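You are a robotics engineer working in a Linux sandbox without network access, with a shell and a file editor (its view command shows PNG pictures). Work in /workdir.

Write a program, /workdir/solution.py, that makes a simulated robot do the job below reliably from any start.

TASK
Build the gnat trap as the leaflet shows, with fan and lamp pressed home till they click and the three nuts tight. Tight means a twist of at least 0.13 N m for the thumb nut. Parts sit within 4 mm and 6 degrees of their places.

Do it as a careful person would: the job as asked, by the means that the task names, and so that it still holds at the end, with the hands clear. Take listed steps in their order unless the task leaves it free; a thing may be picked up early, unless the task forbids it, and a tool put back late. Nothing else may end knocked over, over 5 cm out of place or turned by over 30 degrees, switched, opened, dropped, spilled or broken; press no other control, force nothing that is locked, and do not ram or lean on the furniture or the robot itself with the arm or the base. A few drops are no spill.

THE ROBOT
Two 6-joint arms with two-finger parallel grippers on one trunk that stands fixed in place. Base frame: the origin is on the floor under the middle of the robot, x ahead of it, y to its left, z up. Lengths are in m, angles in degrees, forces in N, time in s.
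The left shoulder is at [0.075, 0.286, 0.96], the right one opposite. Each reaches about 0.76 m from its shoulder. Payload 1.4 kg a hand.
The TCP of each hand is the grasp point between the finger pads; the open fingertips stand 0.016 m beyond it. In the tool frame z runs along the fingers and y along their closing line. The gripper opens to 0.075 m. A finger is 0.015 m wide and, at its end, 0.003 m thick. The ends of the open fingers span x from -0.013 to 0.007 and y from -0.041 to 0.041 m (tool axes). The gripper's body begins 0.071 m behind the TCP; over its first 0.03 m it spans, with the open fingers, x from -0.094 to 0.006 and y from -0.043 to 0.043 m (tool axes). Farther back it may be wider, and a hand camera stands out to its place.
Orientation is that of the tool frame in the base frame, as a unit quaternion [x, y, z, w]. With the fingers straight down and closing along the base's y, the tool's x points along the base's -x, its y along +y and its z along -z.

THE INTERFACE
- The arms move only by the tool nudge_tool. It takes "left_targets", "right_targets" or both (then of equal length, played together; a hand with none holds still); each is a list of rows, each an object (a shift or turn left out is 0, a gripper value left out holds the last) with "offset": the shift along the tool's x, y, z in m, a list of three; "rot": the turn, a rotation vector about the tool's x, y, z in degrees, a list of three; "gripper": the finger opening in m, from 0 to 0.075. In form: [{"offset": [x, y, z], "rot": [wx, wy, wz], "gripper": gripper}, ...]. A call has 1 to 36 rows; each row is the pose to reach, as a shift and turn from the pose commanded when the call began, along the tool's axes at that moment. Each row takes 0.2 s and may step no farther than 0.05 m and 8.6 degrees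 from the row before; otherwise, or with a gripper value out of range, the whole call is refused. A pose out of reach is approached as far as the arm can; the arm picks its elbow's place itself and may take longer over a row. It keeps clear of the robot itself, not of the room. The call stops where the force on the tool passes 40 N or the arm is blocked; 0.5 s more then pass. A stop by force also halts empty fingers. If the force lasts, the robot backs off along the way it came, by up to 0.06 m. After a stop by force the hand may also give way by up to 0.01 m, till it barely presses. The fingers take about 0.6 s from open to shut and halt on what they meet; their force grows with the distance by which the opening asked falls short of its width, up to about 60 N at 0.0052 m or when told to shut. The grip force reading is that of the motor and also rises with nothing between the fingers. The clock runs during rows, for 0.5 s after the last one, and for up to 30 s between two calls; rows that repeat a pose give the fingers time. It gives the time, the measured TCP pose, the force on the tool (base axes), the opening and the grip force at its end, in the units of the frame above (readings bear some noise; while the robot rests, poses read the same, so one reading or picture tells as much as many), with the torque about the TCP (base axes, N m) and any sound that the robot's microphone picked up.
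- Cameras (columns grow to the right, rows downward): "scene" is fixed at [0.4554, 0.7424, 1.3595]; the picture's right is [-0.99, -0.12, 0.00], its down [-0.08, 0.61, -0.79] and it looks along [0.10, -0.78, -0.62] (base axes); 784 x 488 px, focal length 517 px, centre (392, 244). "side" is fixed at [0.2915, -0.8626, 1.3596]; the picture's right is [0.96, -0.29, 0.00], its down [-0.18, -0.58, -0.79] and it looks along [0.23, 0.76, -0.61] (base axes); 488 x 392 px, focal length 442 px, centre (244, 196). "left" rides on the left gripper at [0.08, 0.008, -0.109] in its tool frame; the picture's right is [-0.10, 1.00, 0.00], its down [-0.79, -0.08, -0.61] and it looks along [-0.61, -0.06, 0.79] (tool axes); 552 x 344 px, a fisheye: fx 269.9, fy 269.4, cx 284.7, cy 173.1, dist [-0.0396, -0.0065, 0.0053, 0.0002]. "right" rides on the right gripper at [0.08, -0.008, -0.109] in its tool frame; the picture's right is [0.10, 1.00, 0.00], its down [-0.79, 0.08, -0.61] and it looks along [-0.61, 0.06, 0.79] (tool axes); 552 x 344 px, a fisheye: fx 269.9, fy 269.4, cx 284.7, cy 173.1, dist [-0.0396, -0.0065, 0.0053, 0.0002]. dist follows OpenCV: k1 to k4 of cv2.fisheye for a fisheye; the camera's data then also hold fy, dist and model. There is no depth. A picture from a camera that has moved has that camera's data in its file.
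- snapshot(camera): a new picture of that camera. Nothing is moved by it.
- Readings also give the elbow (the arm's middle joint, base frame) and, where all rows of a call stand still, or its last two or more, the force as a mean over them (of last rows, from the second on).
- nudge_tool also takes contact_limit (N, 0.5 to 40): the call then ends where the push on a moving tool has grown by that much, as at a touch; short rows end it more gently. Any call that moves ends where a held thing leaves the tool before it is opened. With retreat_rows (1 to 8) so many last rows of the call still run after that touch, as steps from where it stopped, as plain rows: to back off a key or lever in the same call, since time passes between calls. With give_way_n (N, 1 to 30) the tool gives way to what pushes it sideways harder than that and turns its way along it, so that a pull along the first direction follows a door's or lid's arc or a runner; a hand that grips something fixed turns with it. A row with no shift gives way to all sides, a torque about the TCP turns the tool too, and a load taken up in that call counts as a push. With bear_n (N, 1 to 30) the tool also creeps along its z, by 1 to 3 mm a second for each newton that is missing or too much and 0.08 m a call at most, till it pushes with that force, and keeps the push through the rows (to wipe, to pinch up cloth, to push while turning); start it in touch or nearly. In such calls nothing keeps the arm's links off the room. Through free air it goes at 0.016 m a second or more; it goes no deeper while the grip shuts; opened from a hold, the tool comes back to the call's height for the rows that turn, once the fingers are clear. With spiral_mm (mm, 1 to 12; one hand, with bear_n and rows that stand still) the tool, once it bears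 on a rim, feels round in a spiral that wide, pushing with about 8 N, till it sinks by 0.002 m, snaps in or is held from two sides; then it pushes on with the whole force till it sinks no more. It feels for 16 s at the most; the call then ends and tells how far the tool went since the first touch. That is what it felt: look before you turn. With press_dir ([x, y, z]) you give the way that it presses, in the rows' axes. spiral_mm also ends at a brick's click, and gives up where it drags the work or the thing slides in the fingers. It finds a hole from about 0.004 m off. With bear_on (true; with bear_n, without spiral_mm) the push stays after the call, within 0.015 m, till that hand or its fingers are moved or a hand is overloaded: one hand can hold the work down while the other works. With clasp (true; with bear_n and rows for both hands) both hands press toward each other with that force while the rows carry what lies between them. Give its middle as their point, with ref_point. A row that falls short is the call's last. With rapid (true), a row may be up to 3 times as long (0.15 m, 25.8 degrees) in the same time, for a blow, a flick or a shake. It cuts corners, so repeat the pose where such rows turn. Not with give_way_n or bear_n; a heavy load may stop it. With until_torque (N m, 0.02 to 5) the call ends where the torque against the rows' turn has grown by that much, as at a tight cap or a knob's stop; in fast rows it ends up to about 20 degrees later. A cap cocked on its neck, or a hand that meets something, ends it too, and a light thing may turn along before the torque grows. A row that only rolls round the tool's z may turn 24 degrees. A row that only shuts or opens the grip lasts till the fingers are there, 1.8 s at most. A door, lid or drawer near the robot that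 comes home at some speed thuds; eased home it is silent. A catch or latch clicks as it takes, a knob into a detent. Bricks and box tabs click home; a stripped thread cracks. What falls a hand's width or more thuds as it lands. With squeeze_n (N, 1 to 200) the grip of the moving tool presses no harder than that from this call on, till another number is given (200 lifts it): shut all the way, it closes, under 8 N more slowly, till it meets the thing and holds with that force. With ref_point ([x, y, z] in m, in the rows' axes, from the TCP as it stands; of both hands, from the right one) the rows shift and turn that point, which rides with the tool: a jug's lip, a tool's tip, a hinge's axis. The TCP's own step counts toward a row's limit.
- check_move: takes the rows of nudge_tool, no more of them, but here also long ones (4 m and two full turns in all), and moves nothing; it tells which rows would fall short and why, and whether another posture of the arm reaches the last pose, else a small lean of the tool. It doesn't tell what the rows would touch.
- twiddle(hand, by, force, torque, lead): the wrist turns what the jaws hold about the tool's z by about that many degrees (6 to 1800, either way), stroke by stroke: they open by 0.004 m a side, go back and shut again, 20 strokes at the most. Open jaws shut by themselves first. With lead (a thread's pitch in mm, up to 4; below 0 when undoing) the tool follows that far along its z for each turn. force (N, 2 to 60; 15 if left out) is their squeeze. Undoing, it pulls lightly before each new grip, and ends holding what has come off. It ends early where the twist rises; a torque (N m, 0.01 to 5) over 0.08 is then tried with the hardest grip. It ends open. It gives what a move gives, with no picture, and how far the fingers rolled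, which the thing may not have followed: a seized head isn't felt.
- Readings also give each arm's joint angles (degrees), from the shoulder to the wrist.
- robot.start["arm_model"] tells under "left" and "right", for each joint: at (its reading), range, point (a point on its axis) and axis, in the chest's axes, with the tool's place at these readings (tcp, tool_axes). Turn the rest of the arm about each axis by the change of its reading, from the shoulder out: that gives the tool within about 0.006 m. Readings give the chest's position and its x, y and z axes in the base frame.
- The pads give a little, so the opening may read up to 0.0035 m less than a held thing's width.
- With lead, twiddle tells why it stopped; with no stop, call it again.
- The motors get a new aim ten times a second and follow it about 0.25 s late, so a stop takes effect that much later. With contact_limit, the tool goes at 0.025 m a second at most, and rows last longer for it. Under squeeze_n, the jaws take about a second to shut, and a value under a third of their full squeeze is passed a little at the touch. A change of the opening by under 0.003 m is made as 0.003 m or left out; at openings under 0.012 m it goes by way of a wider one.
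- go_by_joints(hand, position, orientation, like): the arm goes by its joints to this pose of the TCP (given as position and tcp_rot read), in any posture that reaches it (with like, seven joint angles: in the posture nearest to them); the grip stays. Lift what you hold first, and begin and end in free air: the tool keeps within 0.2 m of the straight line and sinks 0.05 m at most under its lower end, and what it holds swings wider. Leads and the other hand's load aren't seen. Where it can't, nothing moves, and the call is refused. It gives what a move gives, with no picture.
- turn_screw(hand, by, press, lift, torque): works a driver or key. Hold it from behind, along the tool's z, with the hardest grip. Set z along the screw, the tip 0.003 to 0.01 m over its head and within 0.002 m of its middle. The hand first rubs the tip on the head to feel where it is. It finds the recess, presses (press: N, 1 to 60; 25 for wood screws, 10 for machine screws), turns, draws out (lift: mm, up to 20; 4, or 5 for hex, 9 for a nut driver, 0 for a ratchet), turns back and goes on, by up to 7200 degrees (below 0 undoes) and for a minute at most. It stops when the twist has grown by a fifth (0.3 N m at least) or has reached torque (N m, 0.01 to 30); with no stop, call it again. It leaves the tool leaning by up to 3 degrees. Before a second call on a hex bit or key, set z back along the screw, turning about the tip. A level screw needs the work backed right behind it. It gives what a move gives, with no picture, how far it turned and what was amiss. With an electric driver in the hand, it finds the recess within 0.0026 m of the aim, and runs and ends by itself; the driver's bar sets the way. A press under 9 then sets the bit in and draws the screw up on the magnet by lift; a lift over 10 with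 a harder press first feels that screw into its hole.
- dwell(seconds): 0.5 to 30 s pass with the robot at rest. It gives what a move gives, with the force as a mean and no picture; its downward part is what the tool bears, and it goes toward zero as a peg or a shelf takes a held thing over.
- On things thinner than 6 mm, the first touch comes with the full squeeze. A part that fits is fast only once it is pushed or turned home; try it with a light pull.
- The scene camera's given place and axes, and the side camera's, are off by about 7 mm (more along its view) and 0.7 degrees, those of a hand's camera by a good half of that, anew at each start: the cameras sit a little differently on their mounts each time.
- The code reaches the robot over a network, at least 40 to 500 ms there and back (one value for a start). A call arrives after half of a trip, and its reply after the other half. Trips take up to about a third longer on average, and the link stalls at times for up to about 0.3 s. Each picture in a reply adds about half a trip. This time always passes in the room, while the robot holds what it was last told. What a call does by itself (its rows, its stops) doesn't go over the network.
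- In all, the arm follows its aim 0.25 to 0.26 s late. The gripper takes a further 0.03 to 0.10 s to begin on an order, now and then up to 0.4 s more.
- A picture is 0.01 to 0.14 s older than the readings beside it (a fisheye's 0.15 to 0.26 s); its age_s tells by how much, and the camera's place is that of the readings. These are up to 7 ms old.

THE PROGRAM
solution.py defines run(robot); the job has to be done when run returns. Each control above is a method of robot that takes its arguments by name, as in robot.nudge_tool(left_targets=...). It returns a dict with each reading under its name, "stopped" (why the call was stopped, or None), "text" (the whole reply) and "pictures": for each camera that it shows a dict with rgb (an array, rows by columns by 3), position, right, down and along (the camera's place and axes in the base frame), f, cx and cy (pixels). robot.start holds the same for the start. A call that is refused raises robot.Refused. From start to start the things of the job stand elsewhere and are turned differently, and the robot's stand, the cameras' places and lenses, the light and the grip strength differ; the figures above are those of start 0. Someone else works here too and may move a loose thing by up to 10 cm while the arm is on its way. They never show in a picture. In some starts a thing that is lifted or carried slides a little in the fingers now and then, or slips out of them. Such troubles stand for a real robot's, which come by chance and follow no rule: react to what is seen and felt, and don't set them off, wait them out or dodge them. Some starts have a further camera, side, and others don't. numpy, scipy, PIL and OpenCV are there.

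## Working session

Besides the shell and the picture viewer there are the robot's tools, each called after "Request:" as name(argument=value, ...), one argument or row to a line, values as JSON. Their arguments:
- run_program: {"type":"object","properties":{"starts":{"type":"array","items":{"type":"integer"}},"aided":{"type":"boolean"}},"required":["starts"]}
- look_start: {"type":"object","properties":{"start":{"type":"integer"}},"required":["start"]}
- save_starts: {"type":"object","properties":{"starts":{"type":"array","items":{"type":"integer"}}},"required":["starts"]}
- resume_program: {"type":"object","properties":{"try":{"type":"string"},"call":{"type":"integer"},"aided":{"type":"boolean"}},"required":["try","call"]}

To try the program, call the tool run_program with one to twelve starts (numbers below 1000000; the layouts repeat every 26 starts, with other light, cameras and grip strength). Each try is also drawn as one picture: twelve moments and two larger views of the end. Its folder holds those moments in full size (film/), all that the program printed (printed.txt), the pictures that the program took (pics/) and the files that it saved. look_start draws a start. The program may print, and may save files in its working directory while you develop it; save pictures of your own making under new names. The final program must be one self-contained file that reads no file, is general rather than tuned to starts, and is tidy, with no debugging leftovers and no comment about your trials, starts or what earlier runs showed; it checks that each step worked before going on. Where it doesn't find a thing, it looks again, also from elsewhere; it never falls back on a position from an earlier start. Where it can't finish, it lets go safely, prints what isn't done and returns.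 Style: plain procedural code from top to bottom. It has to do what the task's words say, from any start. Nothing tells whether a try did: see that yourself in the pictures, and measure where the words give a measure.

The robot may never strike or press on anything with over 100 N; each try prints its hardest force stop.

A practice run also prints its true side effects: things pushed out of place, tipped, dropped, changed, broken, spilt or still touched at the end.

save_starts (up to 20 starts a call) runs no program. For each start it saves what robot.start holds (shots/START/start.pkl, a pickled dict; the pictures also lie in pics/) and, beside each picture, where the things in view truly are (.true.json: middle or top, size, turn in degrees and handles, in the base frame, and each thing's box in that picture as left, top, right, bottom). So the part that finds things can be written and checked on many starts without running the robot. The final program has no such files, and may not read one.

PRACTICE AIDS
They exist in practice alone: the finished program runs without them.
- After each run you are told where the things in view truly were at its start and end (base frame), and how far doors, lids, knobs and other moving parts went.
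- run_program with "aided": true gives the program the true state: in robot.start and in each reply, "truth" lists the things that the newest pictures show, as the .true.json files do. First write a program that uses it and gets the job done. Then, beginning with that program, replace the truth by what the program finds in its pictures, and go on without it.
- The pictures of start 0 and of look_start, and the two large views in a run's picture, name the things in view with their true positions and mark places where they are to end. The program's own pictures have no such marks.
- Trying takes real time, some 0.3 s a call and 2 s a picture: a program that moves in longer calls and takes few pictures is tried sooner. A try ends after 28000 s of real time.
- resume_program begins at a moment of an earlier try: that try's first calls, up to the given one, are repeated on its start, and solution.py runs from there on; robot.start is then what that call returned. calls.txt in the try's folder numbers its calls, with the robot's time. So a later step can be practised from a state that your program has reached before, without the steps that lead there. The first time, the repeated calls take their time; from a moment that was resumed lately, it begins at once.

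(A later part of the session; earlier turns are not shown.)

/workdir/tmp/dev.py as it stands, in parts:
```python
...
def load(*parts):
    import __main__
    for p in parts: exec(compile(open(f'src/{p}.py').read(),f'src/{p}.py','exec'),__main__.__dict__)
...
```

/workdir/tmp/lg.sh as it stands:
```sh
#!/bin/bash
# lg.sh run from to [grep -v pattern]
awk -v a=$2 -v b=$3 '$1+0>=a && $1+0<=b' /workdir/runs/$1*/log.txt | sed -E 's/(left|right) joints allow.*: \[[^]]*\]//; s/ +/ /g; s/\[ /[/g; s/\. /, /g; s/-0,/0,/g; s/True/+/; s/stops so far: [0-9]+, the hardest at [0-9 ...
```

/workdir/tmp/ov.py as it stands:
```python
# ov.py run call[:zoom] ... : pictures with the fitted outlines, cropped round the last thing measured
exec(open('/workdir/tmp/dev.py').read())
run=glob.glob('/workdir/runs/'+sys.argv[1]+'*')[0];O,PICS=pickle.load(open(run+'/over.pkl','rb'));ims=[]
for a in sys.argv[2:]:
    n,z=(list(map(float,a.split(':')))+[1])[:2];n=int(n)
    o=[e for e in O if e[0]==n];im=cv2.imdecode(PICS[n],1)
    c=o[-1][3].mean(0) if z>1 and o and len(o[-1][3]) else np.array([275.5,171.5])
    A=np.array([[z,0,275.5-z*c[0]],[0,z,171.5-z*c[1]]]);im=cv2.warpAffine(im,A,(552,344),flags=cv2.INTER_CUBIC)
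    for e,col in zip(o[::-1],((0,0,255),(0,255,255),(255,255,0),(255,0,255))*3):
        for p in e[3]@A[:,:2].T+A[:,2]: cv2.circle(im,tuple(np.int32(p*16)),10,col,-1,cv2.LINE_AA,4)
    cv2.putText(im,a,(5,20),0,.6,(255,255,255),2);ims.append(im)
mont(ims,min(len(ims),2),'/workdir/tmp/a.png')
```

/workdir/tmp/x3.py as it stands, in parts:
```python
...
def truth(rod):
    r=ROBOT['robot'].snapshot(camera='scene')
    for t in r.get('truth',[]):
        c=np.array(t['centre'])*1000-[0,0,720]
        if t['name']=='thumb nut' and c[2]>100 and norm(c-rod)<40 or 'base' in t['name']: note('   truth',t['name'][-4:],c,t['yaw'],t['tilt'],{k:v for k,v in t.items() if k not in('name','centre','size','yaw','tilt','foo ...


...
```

```bash
cd /workdir; python3 - <<'EOF'
import pickle,numpy as np
T=pickle.load(open('runs/032_start66/truth.pkl','rb'))
for n in sorted(T):
    if 600<n<1130 and T[n]:
        print(n,[(np.round(np.array(t['centre'])*1000,1).tolist(),t.get('yaw'),t.get('tilt')) for t in T[n] if 'nut' in t['name'] and t['centre'][2]>0.8],[t.get('yaw') for t in T[n] if 'base' in t['name']])
EOF
W=170 tmp/lg.sh 032_start66 600 735 "lag|see|twist|nut z|idle"
```

```text
603 [] [103.0]
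605 [] [103.0]
607 [] [103.0]
611 [] [103.0]
615 [] [103.0]
618 [] [103.0]
621 [] [103.0]
622 [] [103.0]
624 [] [103.0]
625 [] [103.0]
631 [] [103.0]
632 [] [103.0]
640 [] [103.0]
641 [] [103.0]
651 [] [103.0]
652 [] [103.0]
662 [] [103.0]
663 [] [103.0]
673 [] [104.0]
674 [] [104.0]
684 [] [104.0]
685 [] [104.0]
695 [] [104.0]
696 [] [104.0]
706 [] [104.0]
707 [] [104.0]
717 [] [104.0]
718 [] [104.0]
730 [] [104.0]
731 [] [104.0]
741 [] [104.0]
742 [] [104.0]
751 [] [104.0]
752 [] [104.0]
761 [] [104.0]
762 [] [104.0]
773 [] [103.0]
774 [] [103.0]
783 [] [103.0]
784 [] [103.0]
794 [] [103.0]
795 [] [103.0]
805 [] [103.0]
806 [] [103.0]
816 [] [103.0]
817 [] [103.0]
826 [] [102.0]
827 [] [102.0]
837 [] [102.0]
838 [] [102.0]
847 [] [102.0]
848 [] [102.0]
858 [] [102.0]
859 [] [102.0]
871 [] [102.0]
872 [] [102.0]
881 [] [102.0]
882 [] [102.0]
891 [] [102.0]
892 [] [102.0]
902 [] [102.0]
903 [] [102.0]
912 [] [102.0]
913 [] [102.0]
922 [] [101.0]
923 [] [101.0]
932 [] [101.0]
933 [] [101.0]
945 [] [101.0]
946 [] [101.0]
958 [] [101.0]
959 [] [101.0]
975 [] [101.0]
976 [] [101.0]
986 [] [101.0]
987 [] [101.0]
996 [] [101.0]
997 [] [101.0]
1006 [] [101.0]
1007 [] [101.0]
1016 [] [100.0]
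1017 [] [100.0]
1026 [] [100.0]
1027 [] [100.0]
1037 [] [100.0]
1038 [] [100.0]
1048 [] [99.0]
1049 [] [99.0]
1063 [] [99.0]
1064 [] [99.0]
1079 [] [99.0]
1080 [] [99.0]
1090 [] [99.0]
1091 [] [99.0]
1100 [] [99.0]
1101 [] [99.0]
1110 [] [99.0]
1111 [] [99.0]
1129 [] [99.0]
 600 l 23 t1268 z283.3 F [0.7 0.6 0.9] T0.00 gap75.0/0 
 600 == step 16 a nut real 4389 cpu 320
 600 plan nut 12 right 52 1.2
 601 r 2 t1274 z285.4 F [0.9 0.6 1.1] T0.00 gap35.9/0 
 602 r 12 t1277 z128.5 F [-2.7 2, -0.7] T0.03 gap35.9/0 
 604 r 22 t1283 z63.2 F [-1.2 0, 2.1] T-0.05 gap35.9/0 
 606 r 6 t1285 z23.9 F [0.7 0.4 1.1] T-0.02 gap35.9/0 
 608 r 2 t1286 z23.9 F [-0.5 0.1 1.2] T0.00 gap35.9/0 
 609 r 2 t1288 z24.1 F [0.9 0.2 0.3] T-0.02 gap20.7/28 30 
 610 r 2 t1289 z29.7 F [1.3 -1.1 -2.1] T0.01 gap20.7/28 
 611 held nut12 [0.3 -1.9 1.4 0.1 4, -0.2] 0.92 | still 0.92
 612 r 3 t1291 z44.7 F [1.7 -0.3 -2.2] T-0.01 gap20.7/28 
 613 r 36 t1299 z238.0 F [-4.1 -1.7 -1.3] T0.00 gap20.7/28 
 614 r 2 t1300 z232.0 F [-0.9 0.5 1, ] T-0.05 gap20.7/28 
 615 held nut12 [-0.1 0, 0.2 0.2 0.2 -0.3] 0.95 | still 0.95
 616 l 2 t1302 z283.2 F [0.7 0.1 -0.8] T-0.02 gap75.0/0 
 617 l 22 t1307 z233.9 F [-4, 0, -0.1] T-0.01 gap75.0/0 
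 619 r 2 t1308 z226.8 F [0.3 -0.2 -0.3] T-0.01 gap20.7/28 
 620 r 2 t1309 z219.6 F [1.3 0.5 0.2] T0.00 gap20.7/28 
 622 held nut12 [-0.3 0, 0.4 0.1 0, -0.1] 0.7 1.0 | still 0.7 1.0
 622 miss [-0.6 0, 14.9 -0.2 0.4 0.1]
 623 r 3 t1313 z204.6 F [0.4 -0.3 1, ] T0.00 gap20.7/28 
 625 held nut12 [-0.3 0.1 0.5 0.1 0, -0.1] 0.64 1.0 | still 0.64 1.0
 625 miss [0, -1.2 -0.2 -0.4 0, 0.1]
 626 r 2 t1316 z204.6 F [-3, -2.1 -0.8] T0.00 gap20.7/28 
 627 r 4 t1318 z200.8 F [1.1 0.4 2, ] T0.04 gap20.7/28 
 627 down 0.0 [1.8 0.1 1.1] 2.0
 627 thread 45
 628 r 12 t1321 z199.7 F [-6.6 -3.5 -1, ] T-0.02 gap20.6/27 
 629 r 2 t1323 z200.1 F [-0.4 -0.4 -0.9] T-0.01 gap26.5/0 
 630 r 9 t1326 z245.7 F [0.5 0.2 -0.9] T-0.06 gap26.5/0 
 633 r 27 t1333 z281.6 F [0.8 -0.1 1.1] T-0.03 gap26.5/0 
 634 l 22 t1338 z283.7 F [0.7 0.4 1, ] T-0.01 gap75.0/0 
 634 == step 16 a nut real 4647 cpu 333
 634 plan turn nut 12 right 55 55.0 -20.0
 635 r 2 t1339 z281.5 F [-0.2 0.5 -1.5] T-0.03 gap29.6/0 
 636 l 2 t1340 z283.7 F [0.2 0.3 0.5] T0.01 gap75.0/0 
 637 l 23 t1345 z230.0 F [-0.2 1.5 -1.1] T-0.02 gap75.0/0 
 638 r 26 t1351 z240.8 F [-4.1 -0.2 -0.7] T0.00 gap29.6/0 
 639 r 5 t1353 z213.0 F [7.6 1.1 1, ] T-0.02 gap29.6/0 
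 642 r 5 t1355 z200.8 F [-4.5 -1, -1, ] T-0.01 gap29.6/0 
 643 r 11 t1358 z197.1 F [3.5 3, 1.5] T0.02 gap19.6/32 + 35 
 644 r 10 t1361 z198.9 F [-5.3 -1.4 -0.2] T-0.01 gap29.6/0 + 
 645 r 11 t1365 z198.5 F [-9.1 -5.1 -1.5] T-0.01 gap20.7/33 + 35 
 646 r 10 t1368 z197.9 F [-9.6 -1.5 -1, ] T-0.04 gap29.8/0 + 
 647 r 11 t1372 z196.9 F [-7.4 -3.6 0.2] T0.01 gap20.6/34 + 35 
 648 r 10 t1375 z194.9 F [10.2 1, 0.6] T0.01 gap30.6/0 + 
 649 r 11 t1378 z197.2 F [-5.3 -2.3 0.9] T-0.02 gap19.4/31 + 35 
 650 r 10 t1381 z198.8 F [-5.9 -1.3 0, ] T-0.07 gap30.4/0 + 
 653 r 2 t1383 z197.4 F [-5.8 0.1 -0.8] T-0.03 gap30.4/0 
 654 r 11 t1386 z194.3 F [4.4 2.8 1.4] T0.03 gap20.7/33 + 35 
 655 r 10 t1390 z196.9 F [-5.2 -0.9 -0.1] T-0.02 gap30.8/0 + 
 656 r 11 t1393 z197.1 F [-8.2 -3.8 -1.5] T-0.01 gap20.7/33 + 35 
 657 r 10 t1396 z196.2 F [-5.4 -1.4 -1.1] T-0.05 gap30.8/0 + 
 658 r 11 t1399 z196.5 F [-8.2 -5, -0.7] T-0.01 gap19.4/31 + 35 
 659 r 10 t1402 z196.7 F [6.6 1.3 0.6] T0.04 gap30.4/0 + 
 660 r 11 t1405 z197.0 F [-7.3 -4.1 -1, ] T0.03 gap20.1/32 + 35 
 661 r 10 t1408 z196.2 F [-7.9 -1, -1.8] T-0.04 gap30.1/0 + 
 664 r 2 t1410 z196.2 F [-4.8 -1.1 -1.4] T-0.02 gap30.1/0 
 665 r 11 t1413 z196.1 F [-8.3 -4.1 0, ] T-0.01 gap20.9/32 + 35 
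 666 r 10 t1416 z196.4 F [5.3 -0.2 0.3] T0.00 gap29.9/0 + 
 667 r 11 t1419 z196.3 F [-9.7 -4.7 -2, ] T-0.02 gap19.6/32 + 35 
 668 r 10 t1422 z195.0 F [6, 1.4 1.2] T-0.01 gap30.4/0 + 
 669 r 11 t1426 z196.4 F [-8.3 -4.6 -0.6] T-0.02 gap20.6/32 + 35 
 670 r 10 t1429 z196.3 F [-5.8 -1.3 0.4] T-0.04 gap30.6/0 + 
 671 r 11 t1432 z195.2 F [-7.8 -4.7 0.1] T0.00 gap20.7/32 + 35 
 672 r 10 t1436 z194.0 F [9, 1.5 -0.8] T0.02 gap29.8/0 + 
 675 r 2 t1438 z198.0 F [-3.5 -0.9 0.3] T-0.01 gap29.8/0 
 676 r 11 t1441 z196.4 F [-8.3 -3.7 -2.2] T-0.01 gap19.4/30 + 35 
 677 r 10 t1443 z195.6 F [-6.1 -0.8 -0.6] T-0.02 gap30.4/0 + 
 678 r 11 t1447 z192.0 F [4.6 2.7 1.9] T0.01 gap20.4/33 + 35 
 679 r 10 t1450 z194.2 F [-4.8 0.3 -0.3] T0.00 gap30.4/0 + 
 680 r 11 t1453 z195.4 F [-8.8 -4.7 -0.5] T-0.01 gap20.9/33 + 35 
 681 r 10 t1456 z194.0 F [-6.7 -1.4 -1.2] T-0.02 gap29.9/0 + 
 682 r 11 t1459 z194.8 F [-7.2 -3.5 0.3] T-0.02 gap19.6/32 + 35 
 683 r 10 t1462 z194.6 F [1.1 -1, 0.2] T0.00 gap30.4/0 + 
 686 r 2 t1464 z194.9 F [-4.7 -0.9 0.2] T0.01 gap30.4/0 
 687 r 11 t1467 z191.6 F [-5.6 -2.8 -1.3] T0.02 gap20.2/33 + 35 
 688 r 10 t1470 z194.6 F [-5.5 -1.3 -1.2] T-0.02 gap30.3/0 + 
 689 r 11 t1473 z193.5 F [-4.3 -2.5 -1.2] T0.00 gap20.9/32 + 35 
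 690 r 10 t1476 z192.7 F [-2.2 -0.1 0.5] T0.00 gap29.9/0 + 
 691 r 11 t1479 z192.1 F [-5.3 -3, -0.2] T0.01 gap19.6/32 + 35 
 692 r 10 t1483 z193.9 F [-8.3 -1.5 -0.7] T-0.03 gap29.6/0 + 
 693 r 11 t1486 z191.6 F [4, 2.1 0.5] T-0.05 gap20.7/33 + 35 
 694 r 10 t1489 z192.8 F [-2.5 0.2 -0.5] T-0.04 gap30.8/0 + 
 697 r 2 t1490 z195.1 F [-4.7 -0.6 -0.9] T-0.01 gap30.8/0 
 698 r 11 t1494 z192.4 F [-5.2 -2.6 -0.9] T0.03 gap20.7/32 + 35 
 699 r 10 t1497 z194.4 F [-5.3 -0.7 -0.1] T-0.01 gap30.8/0 + 
 700 r 11 t1500 z192.0 F [-7.5 -5.1 -1.2] T0.01 gap19.6/33 + 35 
 701 r 10 t1503 z193.5 F [-5.9 -0.8 -1.5] T0.00 gap30.4/0 + 
 702 r 11 t1506 z193.7 F [-9.1 -4.7 -1.4] T-0.04 gap20.7/32 + 35 
 703 r 10 t1510 z192.2 F [-9.7 -0.8 -1.3] T-0.05 gap29.8/0 + 
 704 r 11 t1513 z191.2 F [-2.4 -1, 0.1] T-0.05 gap20.6/33 + 35 
 705 r 10 t1516 z192.0 F [-5.9 -1, 0.1] T-0.01 gap30.4/0 + 
 708 r 2 t1517 z191.2 F [-2, -0.7 -0.7] T-0.01 gap30.4/0 
 709 r 11 t1521 z192.8 F [-9.1 -3.9 -1.5] T-0.01 gap19.6/32 + 35 
 710 r 10 t1524 z192.5 F [-0.5 -0.5 0.9] T-0.04 gap29.6/0 + 
 711 r 11 t1527 z192.7 F [-9.4 -4.5 -0.7] T-0.01 gap20.9/33 + 35 
 712 r 10 t1530 z192.9 F [-8.3 -1.2 -0.7] T-0.04 gap29.9/0 + 
 713 r 11 t1533 z192.2 F [-8.2 -4, -1.5] T-0.02 gap19.7/32 + 35 
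 714 r 10 t1536 z192.7 F [-5.2 -0.1 -0.1] T-0.02 gap29.8/0 + 
 715 r 11 t1540 z192.3 F [-7.2 -3.9 -2.2] T-0.03 gap20.2/32 + 35 
 716 r 10 t1542 z192.1 F [-5.2 -0.9 -0.1] T0.01 gap30.3/0 + 
 719 r 2 t1544 z191.4 F [1.5 0.7 0.9] T-0.03 gap30.3/0 
 720 r 7 t1547 z180.9 F [-0.8 -0.2 16.6] T-0.03 gap20.7/58 + 200 
 721 r 2 t1548 z180.9 F [-1, 0, 16.4] T-0.06 gap20.7/58 + 200 
 722 r 2 t1549 z180.9 F [-1.6 -0.3 16.7] T-0.02 gap20.7/59 + 200 
 723 r 7 t1551 z179.3 F [1.2 0.1 19.1] T0.10 gap20.7/58 + 200 
 724 r 6 t1553 z179.2 F [0.1 -1.3 16.6] T0.12 gap20.7/58 + 200 
 725 r 2 t1554 z179.2 F [0, -0.7 17.2] T0.10 gap20.7/59 + 200 
 726 r 2 t1555 z179.2 F [0.2 -1.1 18.6] T0.08 gap20.7/58 + 200 
 727 r 6 t1556 z178.8 F [2, 0.4 18.1] T0.08 gap20.7/58 + 200 
 728 r 7 t1558 z178.7 F [-2.1 -1.3 17.8] T0.09 gap20.7/58 + 200 
 729 r 14 t1562 z192.2 F [-6, -0.9 -1, ] T-0.02 gap29.8/0 + 
 732 r 2 t1564 z192.3 F [0.3 -0.4 0.1] T0.02 gap29.8/0 
 733 r 7 t1566 z179.4 F [0.3 0.3 18.9] T0.00 gap19.9/58 + 200 
 734 r 2 t1567 z179.4 F [0, 0.9 18.2] T-0.04 gap19.9/58 + 200 
 735 r 2 t1568 z179.4 F [-0.4 1.3 17.1] T-0.06 gap19.7/58 + 200 
```

```bash
cd /workdir; python3 tmp/ov.py 032_start66 640:5 673:5 717:5 761:5 902:5 1110:5 641:3 1111:3
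```

```text
(no output)
```

View /workdir/tmp/a.png

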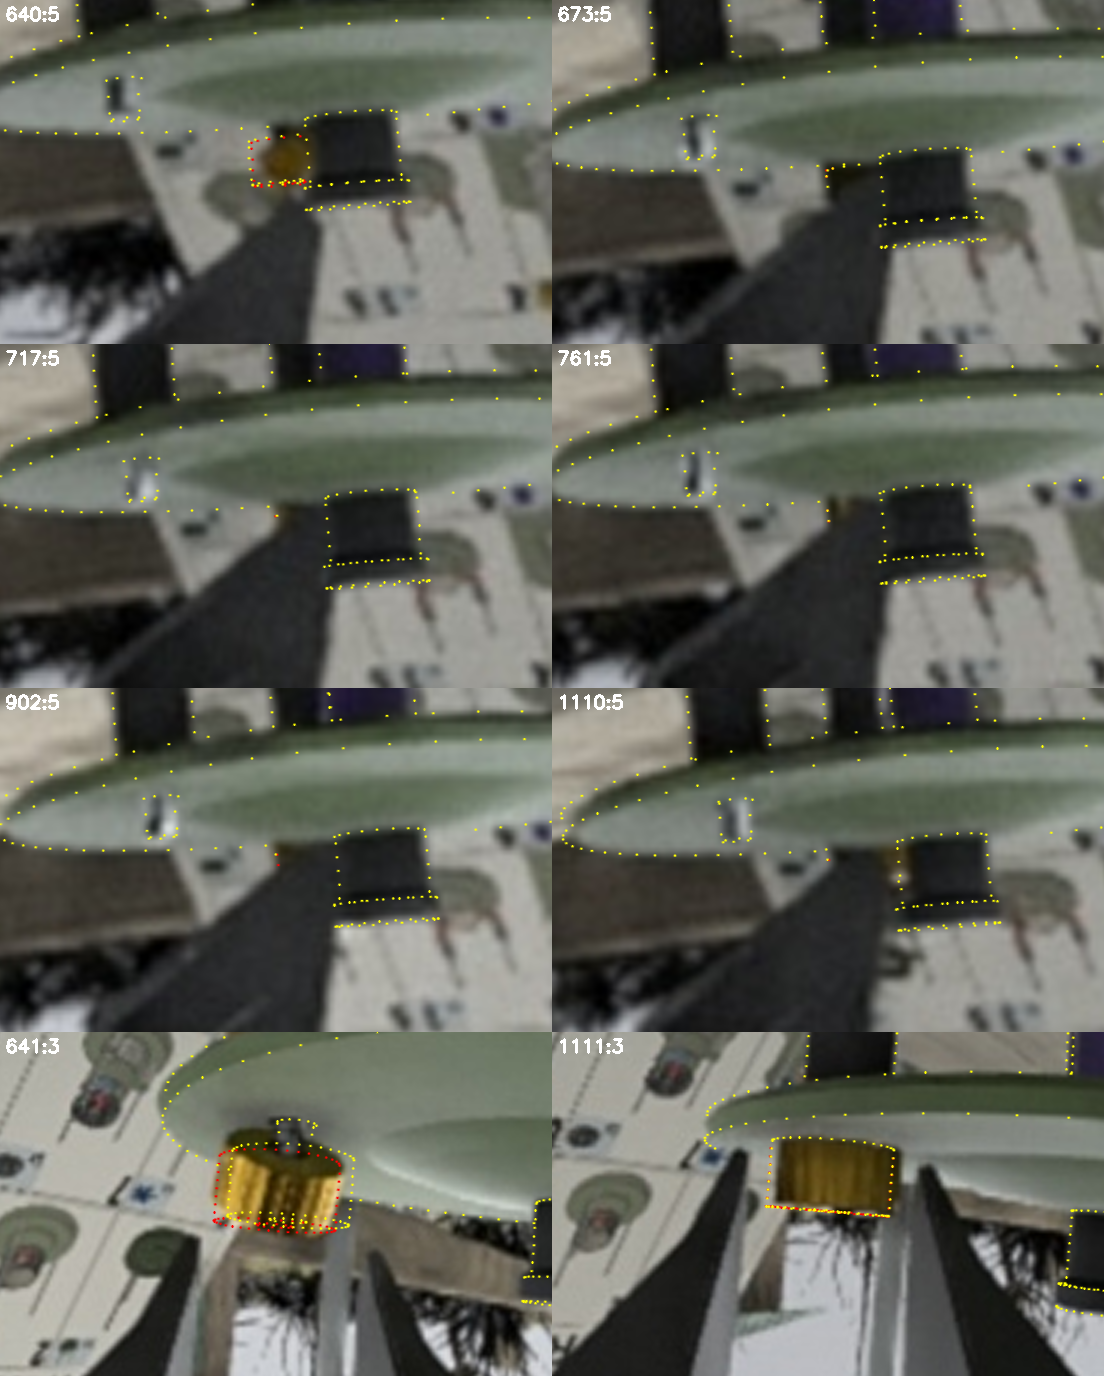

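```bash
cd /workdir; W=120 tmp/lg.sh 032_start66 733 830 "lag|see|twist|nut z|idle| r 2 "; echo; grep -E "plan turn|idle|twist|tight" runs/032_start57/log.txt | sed -E 's/ +/ /g' | cut -c1-80 | head -60
```

```text
 733 r 7 t1566 z179.4 F [0.3 0.3 18.9] T0.00 gap19.9/58 + 200 
 736 r 6 t1570 z178.9 F [1, -1.4 20.1] T0.08 gap19.6/58 + 200 
 737 r 7 t1572 z178.9 F [1.3 0.3 19.1] T0.03 gap19.6/58 + 200 
 738 r 7 t1574 z178.3 F [-1.1 -0.9 18.4] T0.07 gap19.6/58 + 200 
 739 r 6 t1576 z178.1 F [-0.8 -1.1 18.5] T0.05 gap19.6/58 + 200 
 740 r 14 t1579 z192.8 F [-5.3 -0.1 -0.8] T0.00 gap30.4/0 + 
 744 r 7 t1583 z180.2 F [1, 0.2 17.3] T0.03 gap19.6/57 + 200 
 747 r 7 t1588 z179.9 F [4.3 0, 17.7] T0.15 gap19.4/58 + 200 
 748 r 7 t1590 z179.0 F [-1.5 -0.3 17.3] T0.13 gap19.4/58 + 200 
 749 r 7 t1592 z178.5 F [-0.9 -1.6 16.9] T0.08 gap19.4/58 + 200 
 750 r 14 t1595 z192.0 F [8, 1.4 -0.5] T-0.05 gap30.3/0 + 
 754 r 7 t1599 z180.5 F [1, 0.7 17.3] T-0.02 gap20.6/58 + 200 
 757 r 7 t1604 z180.0 F [-1.4 -0.7 17.3] T0.07 gap20.6/58 + 200 
 758 r 7 t1606 z179.1 F [-1.7 -1.3 18.5] T0.06 gap20.4/58 + 200 
 759 r 7 t1608 z179.0 F [-0.8 -1.4 17.2] T0.10 gap20.4/58 + 200 
 760 r 14 t1611 z192.4 F [4, 0.7 0.9] T-0.04 gap30.4/0 + 
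 764 r 7 t1615 z179.6 F [2.1 2.1 17.5] T-0.03 gap20.6/58 + 200 
 767 r 6 t1619 z179.3 F [1.5 0.1 17.3] T0.07 gap20.7/58 + 200 
 768 r 7 t1621 z178.8 F [-0.8 -1.4 17.4] T0.10 gap20.7/58 + 200 
 769 r 6 t1623 z178.4 F [-1.9 -0.3 17.4] T0.09 gap20.6/58 + 200 
 770 r 6 t1625 z178.3 F [-2.1 0.3 17.4] T0.04 gap20.6/58 + 200 
 771 r 6 t1627 z178.5 F [-0.8 -1.6 17.5] T0.05 gap20.6/58 + 200 
 772 r 14 t1630 z190.7 F [-8.6 -1.6 -0.9] T0.00 gap30.6/0 + 
 776 r 7 t1634 z179.1 F [2.3 -0.2 18.8] T0.02 gap19.4/58 + 200 
 779 r 7 t1638 z179.1 F [2.1 1.5 19.1] T0.11 gap19.4/58 + 200 
 780 r 7 t1641 z178.7 F [1, 0, 18.2] T0.07 gap19.4/58 + 200 
 781 r 7 t1643 z178.0 F [-2.6 -0.9 20.6] T0.09 gap19.4/58 + 200 
 782 r 14 t1646 z191.0 F [-8.7 -1.7 -1.2] T-0.01 gap30.3/0 + 
 786 r 7 t1650 z179.7 F [2.1 -0.1 19.1] T0.00 gap20.2/58 + 200 
 789 r 7 t1654 z179.3 F [0, 0.1 18.3] T0.12 gap20.1/58 + 200 
 790 r 6 t1656 z178.8 F [-0.1 -0.4 18.7] T0.07 gap19.6/58 + 200 
 791 r 7 t1658 z178.5 F [0.6 -0.3 17.1] T0.04 gap19.6/58 + 200 
 792 r 6 t1660 z178.7 F [0, -0.3 17.5] T0.05 gap19.6/58 + 200 
 793 r 14 t1663 z192.2 F [-5.8 0.1 -1.2] T0.00 gap30.4/0 + 
 797 r 7 t1667 z179.6 F [3.4 1.6 18.4] T0.00 gap20.6/58 + 200 
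 800 r 7 t1671 z179.4 F [-0.7 -1.3 16.9] T0.10 gap20.6/58 + 200 
 801 r 6 t1673 z179.0 F [2.6 0.6 17.6] T0.06 gap20.6/58 + 200 
 802 r 7 t1675 z178.6 F [-0.8 -1, 16.3] T0.06 gap20.6/58 + 200 
 803 r 6 t1677 z178.9 F [-1.1 -0.8 16.8] T0.11 gap20.6/58 + 200 
 804 r 14 t1681 z191.2 F [6.1 0.3 1.5] T-0.04 gap30.4/0 + 
 808 r 7 t1685 z179.8 F [3.7 0.4 18.2] T0.00 gap20.6/58 + 200 
 811 r 6 t1688 z179.7 F [1.7 0.1 17, ] T0.06 gap20.4/58 + 200 
 812 r 7 t1690 z178.4 F [-2.5 -1.3 18.9] T0.07 gap19.6/58 + 200 
 813 r 7 t1692 z178.5 F [-0.5 -0.9 17.8] T0.07 gap19.4/58 + 200 
 814 r 6 t1694 z178.4 F [-0.2 -0.7 18.1] T0.02 gap19.4/58 + 200 
 815 r 14 t1698 z193.0 F [-4.4 -1.1 -1.6] T-0.02 gap30.4/0 + 
 819 r 7 t1702 z179.9 F [-0.7 -0.1 17.7] T0.01 gap20.2/58 + 200 
 822 r 7 t1706 z178.8 F [1.6 -0.3 19.1] T0.08 gap19.6/58 + 200 
 823 r 7 t1708 z178.4 F [-2.9 -0.1 18.6] T0.07 gap19.6/58 + 200 
 824 r 7 t1710 z178.1 F [1.5 0.4 18.9] T0.07 gap19.6/58 + 200 
 825 r 14 t1714 z192.1 F [-0.8 -0.1 0.6] T-0.02 gap30.4/0 + 
 829 r 7 t1718 z180.0 F [0, 0.2 17.8] T0.00 gap20.6/58 + 200 

 599 plan turn nut 13 left 55 20.0 -70.0
 674 idle 0.01 [0.1, 0.1, 17.5]
 675 twist 2095.0 0.1 0 [0.5, -1.3, 16.4]
 678 twist 2120.0 0.24 0.07 [2.8, -2.2, 17.3]
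 681 twist 2135.0 0.4 0.29 [0.0, -2.5, 15.9]
 684 twist 2150.0 0.18 0.31 [-1.4, -0.2, 18.7]
 687 twist 2160.0 0.15 0.29 [-2.2, -0.4, 18.0]
 694 idle 0.09 [1.3, 0.4, 17.6]
 697 twist 2175.0 0.16 0.28 [2.9, -2.1, 16.2]
 700 twist 2190.0 0.14 0.26 [-0.1, -1.4, 16.4]
 703 twist 2205.0 0.14 0.23 [2.6, -2.3, 16.4]
 706 twist 2220.0 0.18 0.24 [-0.1, -0.6, 17.2]
 709 twist 2235.0 0.17 0.23 [-1.7, -0.3, 18.0]
 710 twist 2250.0 0.13 0.2 [-3.5, -0.1, 19.1]
 716 tight False 167.0 2250.0 base [568.1 51.3] -9.44
 754 plan turn nut 12 left 35 20.0 -80.0
 825 idle -0.05 [2.0, -1.0, 18.5]
 826 twist 2125.0 0.1 0 [1.0, -1.2, 18.8]
 829 twist 2150.0 0.32 0.15 [-0.6, -0.4, 15.8]
 832 twist 2165.0 0.44 0.42 [-1.4, -0.3, 17.7]
 839 idle -0.11 [0.9, -0.5, 19.0]
 840 twist 2180.0 0.1 0.38 [0.5, -0.7, 18.1]
 843 twist 2205.0 0.63 0.68 [-0.2, -1.5, 16.5]
 847 tight False 166.87 2205.0 base [567. 50.9] -9.39
 884 plan turn nut 11 left 45 15.0 -85.0
 955 idle -0.0 [0.1, 0.1, 16.9]
 956 twist 2125.0 0.06 0 [0.4, -0.1, 15.0]
 957 twist 2150.0 0.08 0 [1.4, -2.2, 17.4]
 958 twist 2175.0 0.12 0 [-0.4, -2.7, 17.8]
 961 twist 2190.0 0.13 0 [-3.0, -1.0, 17.5]
 964 twist 2200.0 0.14 0 [-2.3, -0.5, 16.4]
 971 idle -0.12 [-1.2, 1.3, 19.2]
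 974 twist 2215.0 0.22 0.05 [1.7, -2.5, 17.1]
 977 twist 2230.0 0.28 0.16 [1.8, -1.9, 15.2]
 980 twist 2245.0 0.3 0.28 [1.7, -2.7, 17.8]
 983 twist 2260.0 0.31 0.42 [1.2, -1.9, 15.9]
 987 tight False 167.0 2260.0 base [563.1 52.2] -9.76
```

```bash
cd /workdir; for s in 43 45 46 47 48 57 58 59 60 62 63 66; do echo $s $(grep -o "heard:[^|]*" runs/032_start$s/log.txt | cut -c1-40 | sort | uniq -c | tr '\n' ';'); done; ls runs/032_start66; grep -n "heard" runs/032_start66/log.txt | cut -c1-220; cat runs/032_start66/printed.txt | tail -5; python3 - <<'EOF'
import pickle,numpy as np
T=pickle.load(open('/workdir/runs/032_start66/truth.pkl','rb'))
for n in (598,632,718,1111,1140,1150,1420):
    k=min((m for m in T if T[m]),key=lambda m:abs(m-n))
    print(k,[(t['name'][:9],np.round(np.array(t['centre'])*1000,1).tolist(),t.get('tilt')) for t in T[k] if any(x in t['name'] for x in('roof','long','nut','base'))])
print(T[k][0])
EOF
```

```text
43 2 heard: snap;
45 2 heard: snap;
46 2 heard: snap;
47 2 heard: snap;
48 2 heard: snap;
57 2 heard: snap;
58 2 heard: snap;
59 2 heard: snap;
60 2 heard: snap;
62 2 heard: snap;
63 2 heard: snap;
66 2 heard: snap;
cal1165.pkl
cal1226.pkl
cal1287.pkl
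cal1350.pkl
cal1411.pkl
cal40.pkl
calls.txt
film
film.png
log.txt
moves.pkl
over.pkl
pics
printed.txt
solution.py
state0_40.pkl
state10_368.pkl
state11_461.pkl
state12_461.pkl
state13_496.pkl
state14_532.pkl
state15_567.pkl
state16_1165.pkl
state16_1226.pkl
state16_1287.pkl
state16_1350.pkl
state16_1411.pkl
state16_600.pkl
state16_634.pkl
state1_40.pkl
state2_72.pkl
state3_106.pkl
state4_147.pkl
state5_199.pkl
state6_245.pkl
state7_280.pkl
state8_317.pkl
state9_335.pkl
truth.pkl
464: 329   . l 12 t744 z115.0 F [ 1.7 -0.9 20. ] T0.02 gap0.0/2 heard: snap
677: 454   . r 11 t960 z141.9 F [-0.7 -0.6 13. ] T0.05 gap19.9/28 heard: snap
Trouble with a nut: the nut does not get tight.
Trouble with a nut: the nut does not get tight.
Trouble with a nut: the nut does not get tight.
Trouble with a nut: the nut does not get tight.
Not done: a nut, a nut, a nut
598 [('gnat trap', [637.0, -44.0, 807.0], 0), ('rain roof', [638.0, -44.0, 898.0], 0), ('long spac', [656.0, 17.0, 838.0], 0), ('long spac', [575.0, -58.0, 838.0], 0), ('long spac', [681.0, -91.0, 838.0], 0), ('thumb nut', [360.0, -138.0, 726.0], 0), ('thumb nut', [479.0, -373.0, 726.0], 0)]
632 [('gnat trap', [637.0, -44.0, 807.0], 0), ('rain roof', [638.0, -44.0, 898.0], 0), ('long spac', [656.0, 17.0, 838.0], 0), ('long spac', [575.0, -58.0, 838.0], 0), ('long spac', [681.0, -91.0, 838.0], 0), ('thumb nut', [360.0, -138.0, 726.0], 0), ('thumb nut', [479.0, -373.0, 726.0], 0)]
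718 [('gnat trap', [637.0, -46.0, 807.0], 0), ('rain roof', [638.0, -47.0, 898.0], 0), ('long spac', [655.0, 16.0, 838.0], 0), ('long spac', [576.0, -62.0, 838.0], 0), ('long spac', [683.0, -92.0, 838.0], 0), ('thumb nut', [360.0, -138.0, 726.0], 0), ('thumb nut', [479.0, -373.0, 726.0], 0)]
1111 [('gnat trap', [640.0, -54.0, 807.0], 0), ('rain roof', [641.0, -54.0, 898.0], 0), ('long spac', [663.0, 5.0, 838.0], 0), ('long spac', [578.0, -64.0, 838.0], 0), ('long spac', [680.0, -104.0, 838.0], 0), ('thumb nut', [360.0, -138.0, 726.0], 0), ('thumb nut', [479.0, -373.0, 726.0], 0)]
1139 [('gnat trap', [640.0, -54.0, 807.0], 0), ('rain roof', [641.0, -54.0, 898.0], 0), ('long spac', [663.0, 5.0, 838.0], 0), ('long spac', [578.0, -64.0, 838.0], 0), ('long spac', [680.0, -104.0, 838.0], 0), ('thumb nut', [360.0, -138.0, 726.0], 0), ('thumb nut', [479.0, -373.0, 726.0], 0)]
1150 [('gnat trap', [640.0, -54.0, 807.0], 0), ('rain roof', [641.0, -54.0, 898.0], 0), ('long spac', [663.0, 5.0, 838.0], 0), ('long spac', [578.0, -64.0, 838.0], 0), ('long spac', [680.0, -104.0, 838.0], 0), ('thumb nut', [360.0, -138.0, 726.0], 0), ('thumb nut', [479.0, -373.0, 726.0], 0)]
1418 [('gnat trap', [640.0, -55.0, 807.0], 0), ('rain roof', [641.0, -55.0, 898.0], 0), ('long spac', [664.0, 4.0, 838.0], 0), ('long spac', [578.0, -64.0, 838.0], 0), ('long spac', [680.0, -106.0, 838.0], 0), ('thumb nut', [360.0, -138.0, 726.0], 0), ('thumb nut', [479.0, -373.0, 726.0], 0)]
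{'name': 'gnat trap base', 'centre': [0.64, -0.055, 0.807], 'size': [0.164, 0.164, 0.175], 'yaw': 98.0, 'tilt': 0, 'foot_top_z': [0.72, 0.895]}
```

```bash
cd /workdir; python3 tmp/ov.py 032_start66 632:4 641:4 652:4 674:4 696:4 718:4 742:4 903:4; W=170 tmp/lg.sh 032_start66 630 745 | grep "see.*nut"
```

```text
 632 see l631 nut12 + 0.54 26 [0.8 0.2 -3.2 0.1 -0.4 0, ] chi 3
 632 see r632 nut12 None 0.33 60 [-0.5 0.3 -0.4 -0.3 -0.6 0, ] chi 1
 641 see l640 nut12 + 0.48 21 [0.7 0.4 0.4 0, 0.1 0, ] chi 1
 641 see r641 nut12 + 0.47 80 [1.6 -1.6 0.7 -0.2 0.1 0, ] chi 13
 652 see l651 nut12 None 0.00 0 [0, 0, 0, 0, 0, 0.] chi 0
 652 see r652 nut12 False 0.25 81 [0.2 -0.2 0.2 0, 0, 0, ] chi 2
 663 see l662 nut12 None 0.00 0 [0, 0, 0, 0, 0, 0.] chi 0
 663 see r663 nut12 False 0.25 75 [0.3 -0.1 0.1 0, -0.1 0, ] chi 1
 674 see l673 nut12 None 0.00 0 [0, 0, 0, 0, 0, 0.] chi 0
 674 see r674 nut12 None 0.33 54 [-0.5 0.4 0, 0, 0, 0, ] chi 7
 685 see l684 nut12 None 0.00 0 [0, 0, 0, 0, 0, 0.] chi 0
 685 see r685 nut12 None 0.31 80 [0, 0.2 -0.2 0, 0.1 0, ] chi 1
 696 see l695 nut12 None 0.00 0 [0, 0, 0, 0, 0, 0.] chi 0
 696 see r696 nut12 False 0.19 80 [0, -0.1 0, 0, -0.1 0, ] chi 0
 707 see l706 nut12 None 0.00 0 [0, 0, 0, 0, 0, 0.] chi 0
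 707 see r707 nut12 + 0.73 73 [-0.5 0.6 -0.3 0.1 0.1 0, ] chi 12
 718 see l717 nut12 None 0.00 0 [0, 0, 0, 0, 0, 0.] chi 0
 718 see r718 nut12 + 0.63 62 [-0.2 -0.1 0.1 0, 0.1 0, ] chi 1
 731 see l730 nut12 None 0.00 0 [0, 0, 0, 0, 0, 0.] chi 0
 731 see r731 nut12 + 0.79 61 [-0.1 0.2 -0.2 0.2 0.2 0, ] chi 4
 742 see l741 nut12 None 0.00 0 [0, 0, 0, 0, 0, 0.] chi 0
 742 see r742 nut12 + 0.48 62 [-0.1 -0.2 0.2 -0.1 0, 0, ] chi 4
```

View /workdir/tmp/a.png

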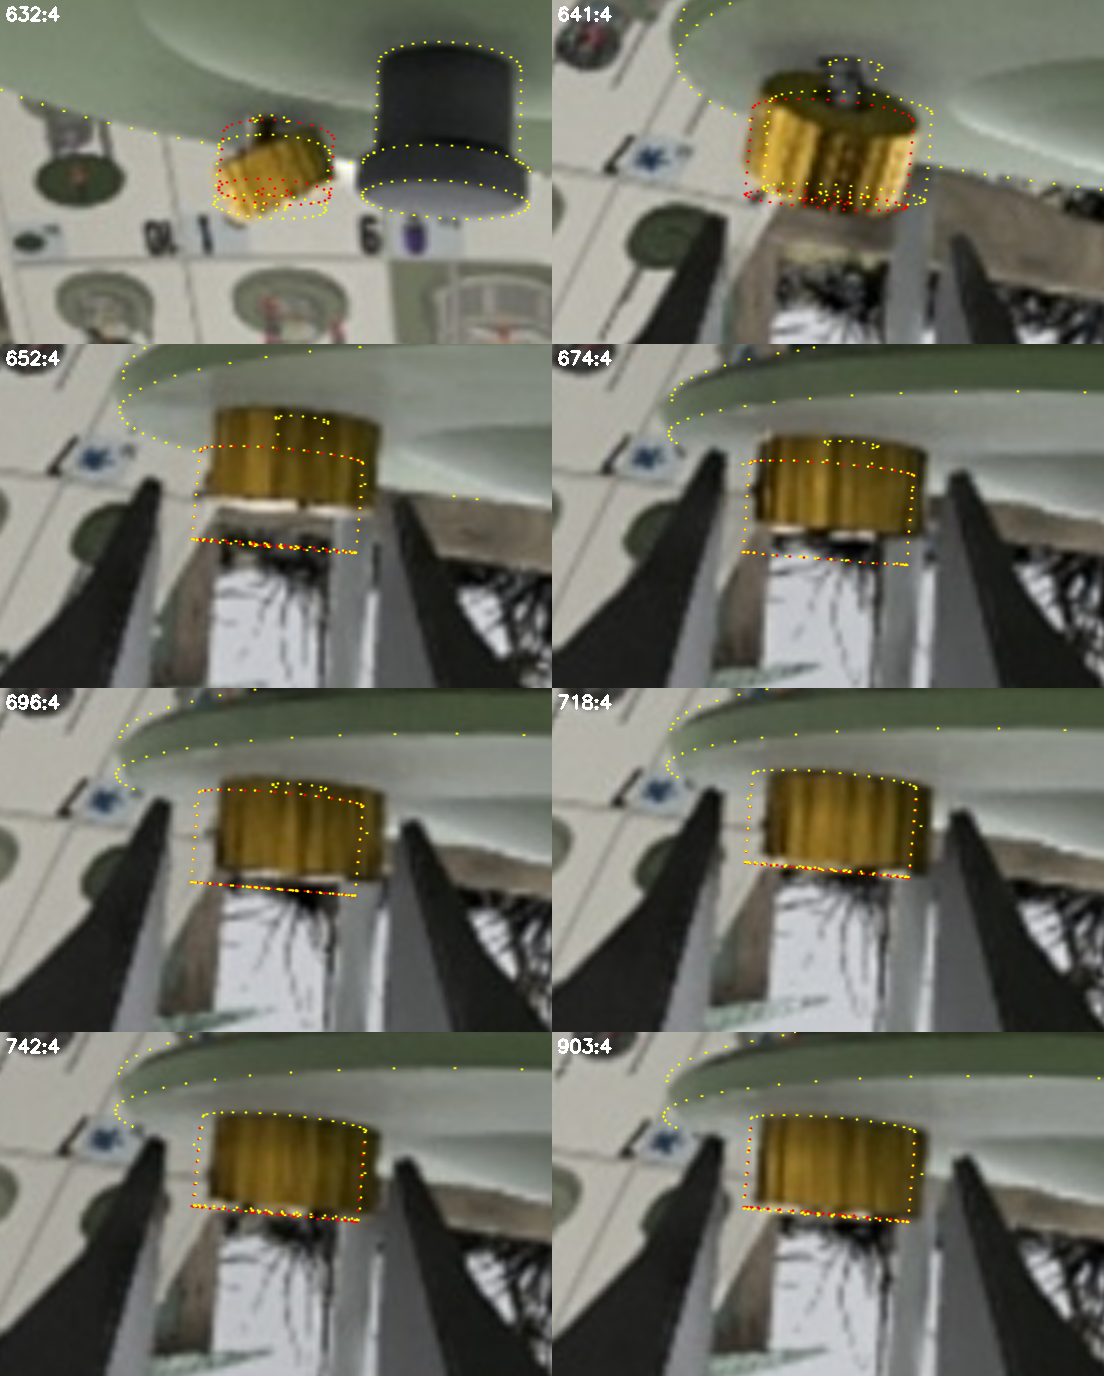

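```bash
cd /workdir; python3 - <<'EOF'
import glob,re
for f in sorted(glob.glob('runs/032_start*/log.txt')):
    out=[];tw=[]
    for l in open(f):
        w=l.split()
        if len(w)>2 and w[1]=='twist': tw.append((float(w[2]),float(w[3])))
        if len(w)>3 and w[1:3]==['plan','turn']: tw=[];pl=w[5][0]+w[6]
        if len(w)>2 and w[1]=='tight':
            s=sorted((t[1] for t in tw),reverse=True)[:3];first=next((t[0] for t in tw if t[1]>0.2),None)
            out.append(f"{pl} n{len(tw)} at {first} end {w[4]} {s}{' LOST' if w[2]=='True' else ''}")
    print(f[14:16],' | '.join(out))
EOF
W=190 tmp/lg.sh 032_start62 715 750 "lag"
```

```text
43 l55 n14 at 2295.0 end 2345.0 [0.33, 0.32, 0.24] | l35 n12 at 2375.0 end 2390.0 [0.52, 0.35, 0.12] | r35 n12 at 2315.0 end 2345.0 [0.42, 0.36, 0.29]
45 r50 n17 at 2355.0 end 2415.0 [0.38, 0.36, 0.22] | l35 n17 at 2365.0 end 2430.0 [0.6, 0.27, 0.21] | r35 n15 at 2375.0 end 2430.0 [0.37, 0.33, 0.33]
46 r50 n15 at 2300.0 end 2415.0 [0.39, 0.33, 0.23] | r45 n8 at 2105.0 end 2235.0 [0.37, 0.34, 0.34] LOST | r35 n14 at 2400.0 end 2430.0 [0.48, 0.36, 0.29]
47 r35 n4 at 2175.0 end 2190.0 [0.45, 0.32, 0.1] | l35 n8 at 2150.0 end 2250.0 [0.41, 0.27, 0.25] | r35 n3 at 2140.0 end 2155.0 [0.48, 0.37, 0.16]
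48 r35 n8 at 2215.0 end 2230.0 [0.39, 0.35, 0.2] | l35 n7 at 2150.0 end 2215.0 [0.76, 0.38, 0.24] | r35 n7 at 2215.0 end 2245.0 [0.4, 0.4, 0.33]
57 l55 n11 at 2120.0 end 2250.0 [0.4, 0.24, 0.18] | l35 n5 at 2150.0 end 2205.0 [0.63, 0.44, 0.32] | l45 n9 at 2215.0 end 2260.0 [0.31, 0.3, 0.28]
58 r35 n7 at 2215.0 end 2230.0 [0.62, 0.45, 0.2] | r35 n3 at 2140.0 end 2155.0 [0.47, 0.36, 0.17] | r35 n3 at 2140.0 end 2155.0 [0.45, 0.31, 0.2]
59 r40 n8 at 2140.0 end 2230.0 [0.38, 0.35, 0.31] | l35 n6 at 2150.0 end 2225.0 [0.6, 0.31, 0.24] | r35 n8 at 2175.0 end 2245.0 [0.41, 0.33, 0.32]
60 r35 n4 at 2140.0 end 2170.0 [0.56, 0.43, 0.24] | r35 n3 at 2150.0 end 2165.0 [0.46, 0.4, 0.09] | r35 n3 at 2150.0 end 2165.0 [0.47, 0.32, 0.11]
62 l55 n8 at 2135.0 end 2205.0 [0.57, 0.24, 0.22] | l35 n5 at 2180.0 end 2195.0 [0.48, 0.34, 0.2] | r55 n5 at 2155.0 end 2185.0 [0.52, 0.33, 0.21]
63 r55 n27 at 2515.0 end 2550.0 [0.45, 0.29, 0.27] | l50 n11 at 2165.0 end 2295.0 [0.54, 0.4, 0.28] | r35 n4 at 2165.0 end 2180.0 [0.56, 0.39, 0.2]
66 
 715 l 12 t1783 z225.5 F [-6.2 4, 5.6] T-0.06 gap19.4/35 + 35 
 716 l 11 t1786 z206.8 F [-5.6 4.8 -0.9] T0.06 gap29.6/0 + 
 717 l 12 t1790 z233.5 F [-6.4 5.4 12.8] T-0.01 gap19.4/30 + 35 
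 718 l 11 t1793 z204.4 F [-3.3 2.5 -1.1] T0.05 gap30.4/0 + 
 720 see r719 base + 0.65 653 [1.8 -0.3 0.1 0, 0, -0.7] chi 2
 720 see l720 base + 0.66 221 [-0.3 0.3 0.4 -0.1 0.1 0.1] chi 2
 720 see r719 nut11 + 0.68 19 [0, 0, 0, 0, 0, 0.] chi 0
 720 see l720 nut11 None 0.00 0 [0, 0, 0, 0, 0, 0.] chi 0
 720 nut z 171.04 680.0 turn 0.63 base [596.8 39.1] 19.59
 721 l 2 t1796 z205.6 F [0.4 0.2 1.7] T0.00 gap30.4/0 
 722 l 12 t1800 z235.9 F [-6.6 5.5 12, ] T0.00 gap19.4/31 + 35 
 723 l 11 t1803 z204.3 F [-4.7 3.8 -1.1] T-0.04 gap29.6/0 + 
 724 l 12 t1807 z238.6 F [-6, 7.3 14.1] T-0.01 gap19.4/35 + 35 
 725 l 11 t1810 z204.1 F [-7.7 5, -0.9] T0.00 gap30.4/0 + 
 726 l 12 t1814 z232.6 F [-6.2 3.9 11.2] T0.01 gap19.7/32 + 35 
 727 l 11 t1817 z204.5 F [3.5 -2.8 0.8] T0.03 gap29.6/0 + 
 728 l 12 t1821 z233.7 F [-6.4 6.2 11.9] T0.04 gap19.4/34 + 35 
 729 l 11 t1824 z201.5 F [-6.4 3.3 -0.8] T-0.03 gap30.4/0 + 
 731 see r730 base + 0.70 647 [0.9 -0.5 0.1 0, 0, -1.2] chi 2
 731 see l731 base + 0.66 220 [-1.1 0.2 -0.6 0.1 0.2 0, ] chi 2
 731 see r730 nut11 + 0.69 16 [0, 0.1 0, 0, 0, 0, ] chi 0
 731 see l731 nut11 None 0.00 0 [0, 0, 0, 0, 0, 0.] chi 0
 731 nut z 170.12 1020.0 turn 1.09 base [597.8 39, ] 18.5
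 732 l 2 t1827 z201.8 F [-4.6 2.9 -0.6] T-0.03 gap30.4/0 
 733 l 12 t1831 z243.0 F [-3.8 6.8 18.9] T0.04 gap19.7/34 + 35 
 734 l 11 t1834 z202.9 F [-5, 2.6 0, ] T-0.01 gap29.6/0 + 
 735 l 12 t1838 z214.5 F [-5.4 2.3 0.4] T-0.07 gap19.7/34 + 35 
 736 l 11 t1842 z200.1 F [-0.6 0.4 -2.4] T0.03 gap29.6/0 + 
 737 l 12 t1845 z246.5 F [-5, 5.6 16.2] T0.03 gap19.7/34 + 35 
 738 l 11 t1849 z203.7 F [5.5 -4.1 0, ] T0.03 gap29.6/0 + 
 739 l 12 t1852 z244.2 F [-5.4 8.3 16.8] T-0.01 gap19.4/32 + 35 
 740 l 11 t1856 z201.0 F [-7.2 5.5 -1.8] T0.04 gap30.4/0 + 
 742 see r741 base + 0.72 649 [4.7 -2.3 0.1 0, 0, -1.6] chi 14
 742 see l742 base + 0.68 228 [-0.7 1.6 -1, 0.2 0.2 0, ] chi 3
 742 see r741 nut11 + 0.82 17 [0.1 0, 0, 0, 0, 0, ] chi 0
 742 see l742 nut11 None 0.00 0 [0, 0, 0, 0, 0, 0.] chi 0
 742 nut z 169.19 1360.0 turn 1.64 base [603, 38.6] 16.86
 743 l 3 t1858 z230.3 F [-4.4 2.3 16.6] T-0.03 gap30.4/0 
 743 TROUBLE the hand met something 1127
 744 r 2 t1860 z211.8 F [0.2 0.2 0.6] T0.03 gap74.8/0 
 745 r 24 t1861 z211.9 F [0.8 0.3 0.9] T-0.01 gap74.8/0 stopped in row 2 (left hand): the force on the tool passed its limit at 40 N (the readings are from after the stop); the commanded pos
 745 TROUBLE the hand met something on its way 1157
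 746 r 2 t1862 z211.9 F [0.2 -0.9 1.2] T-0.05 gap74.8/0 
 747 r 24 t1868 z278.5 F [0.5 1, -0.5] T0.04 gap74.8/0 
 748 l 2 t1869 z202.1 F [-3.5 2.3 0.3] T0.03 gap40.3/0 
 749 l 11 t1872 z228.2 F [5.6 -4.2 0.6] T-0.03 gap40.3/0 
 749 TROUBLE the hand met something 1127
 750 l 2 t1874 z227.0 F [2.3 -1.3 0.2] T-0.01 gap50.5/0 
```

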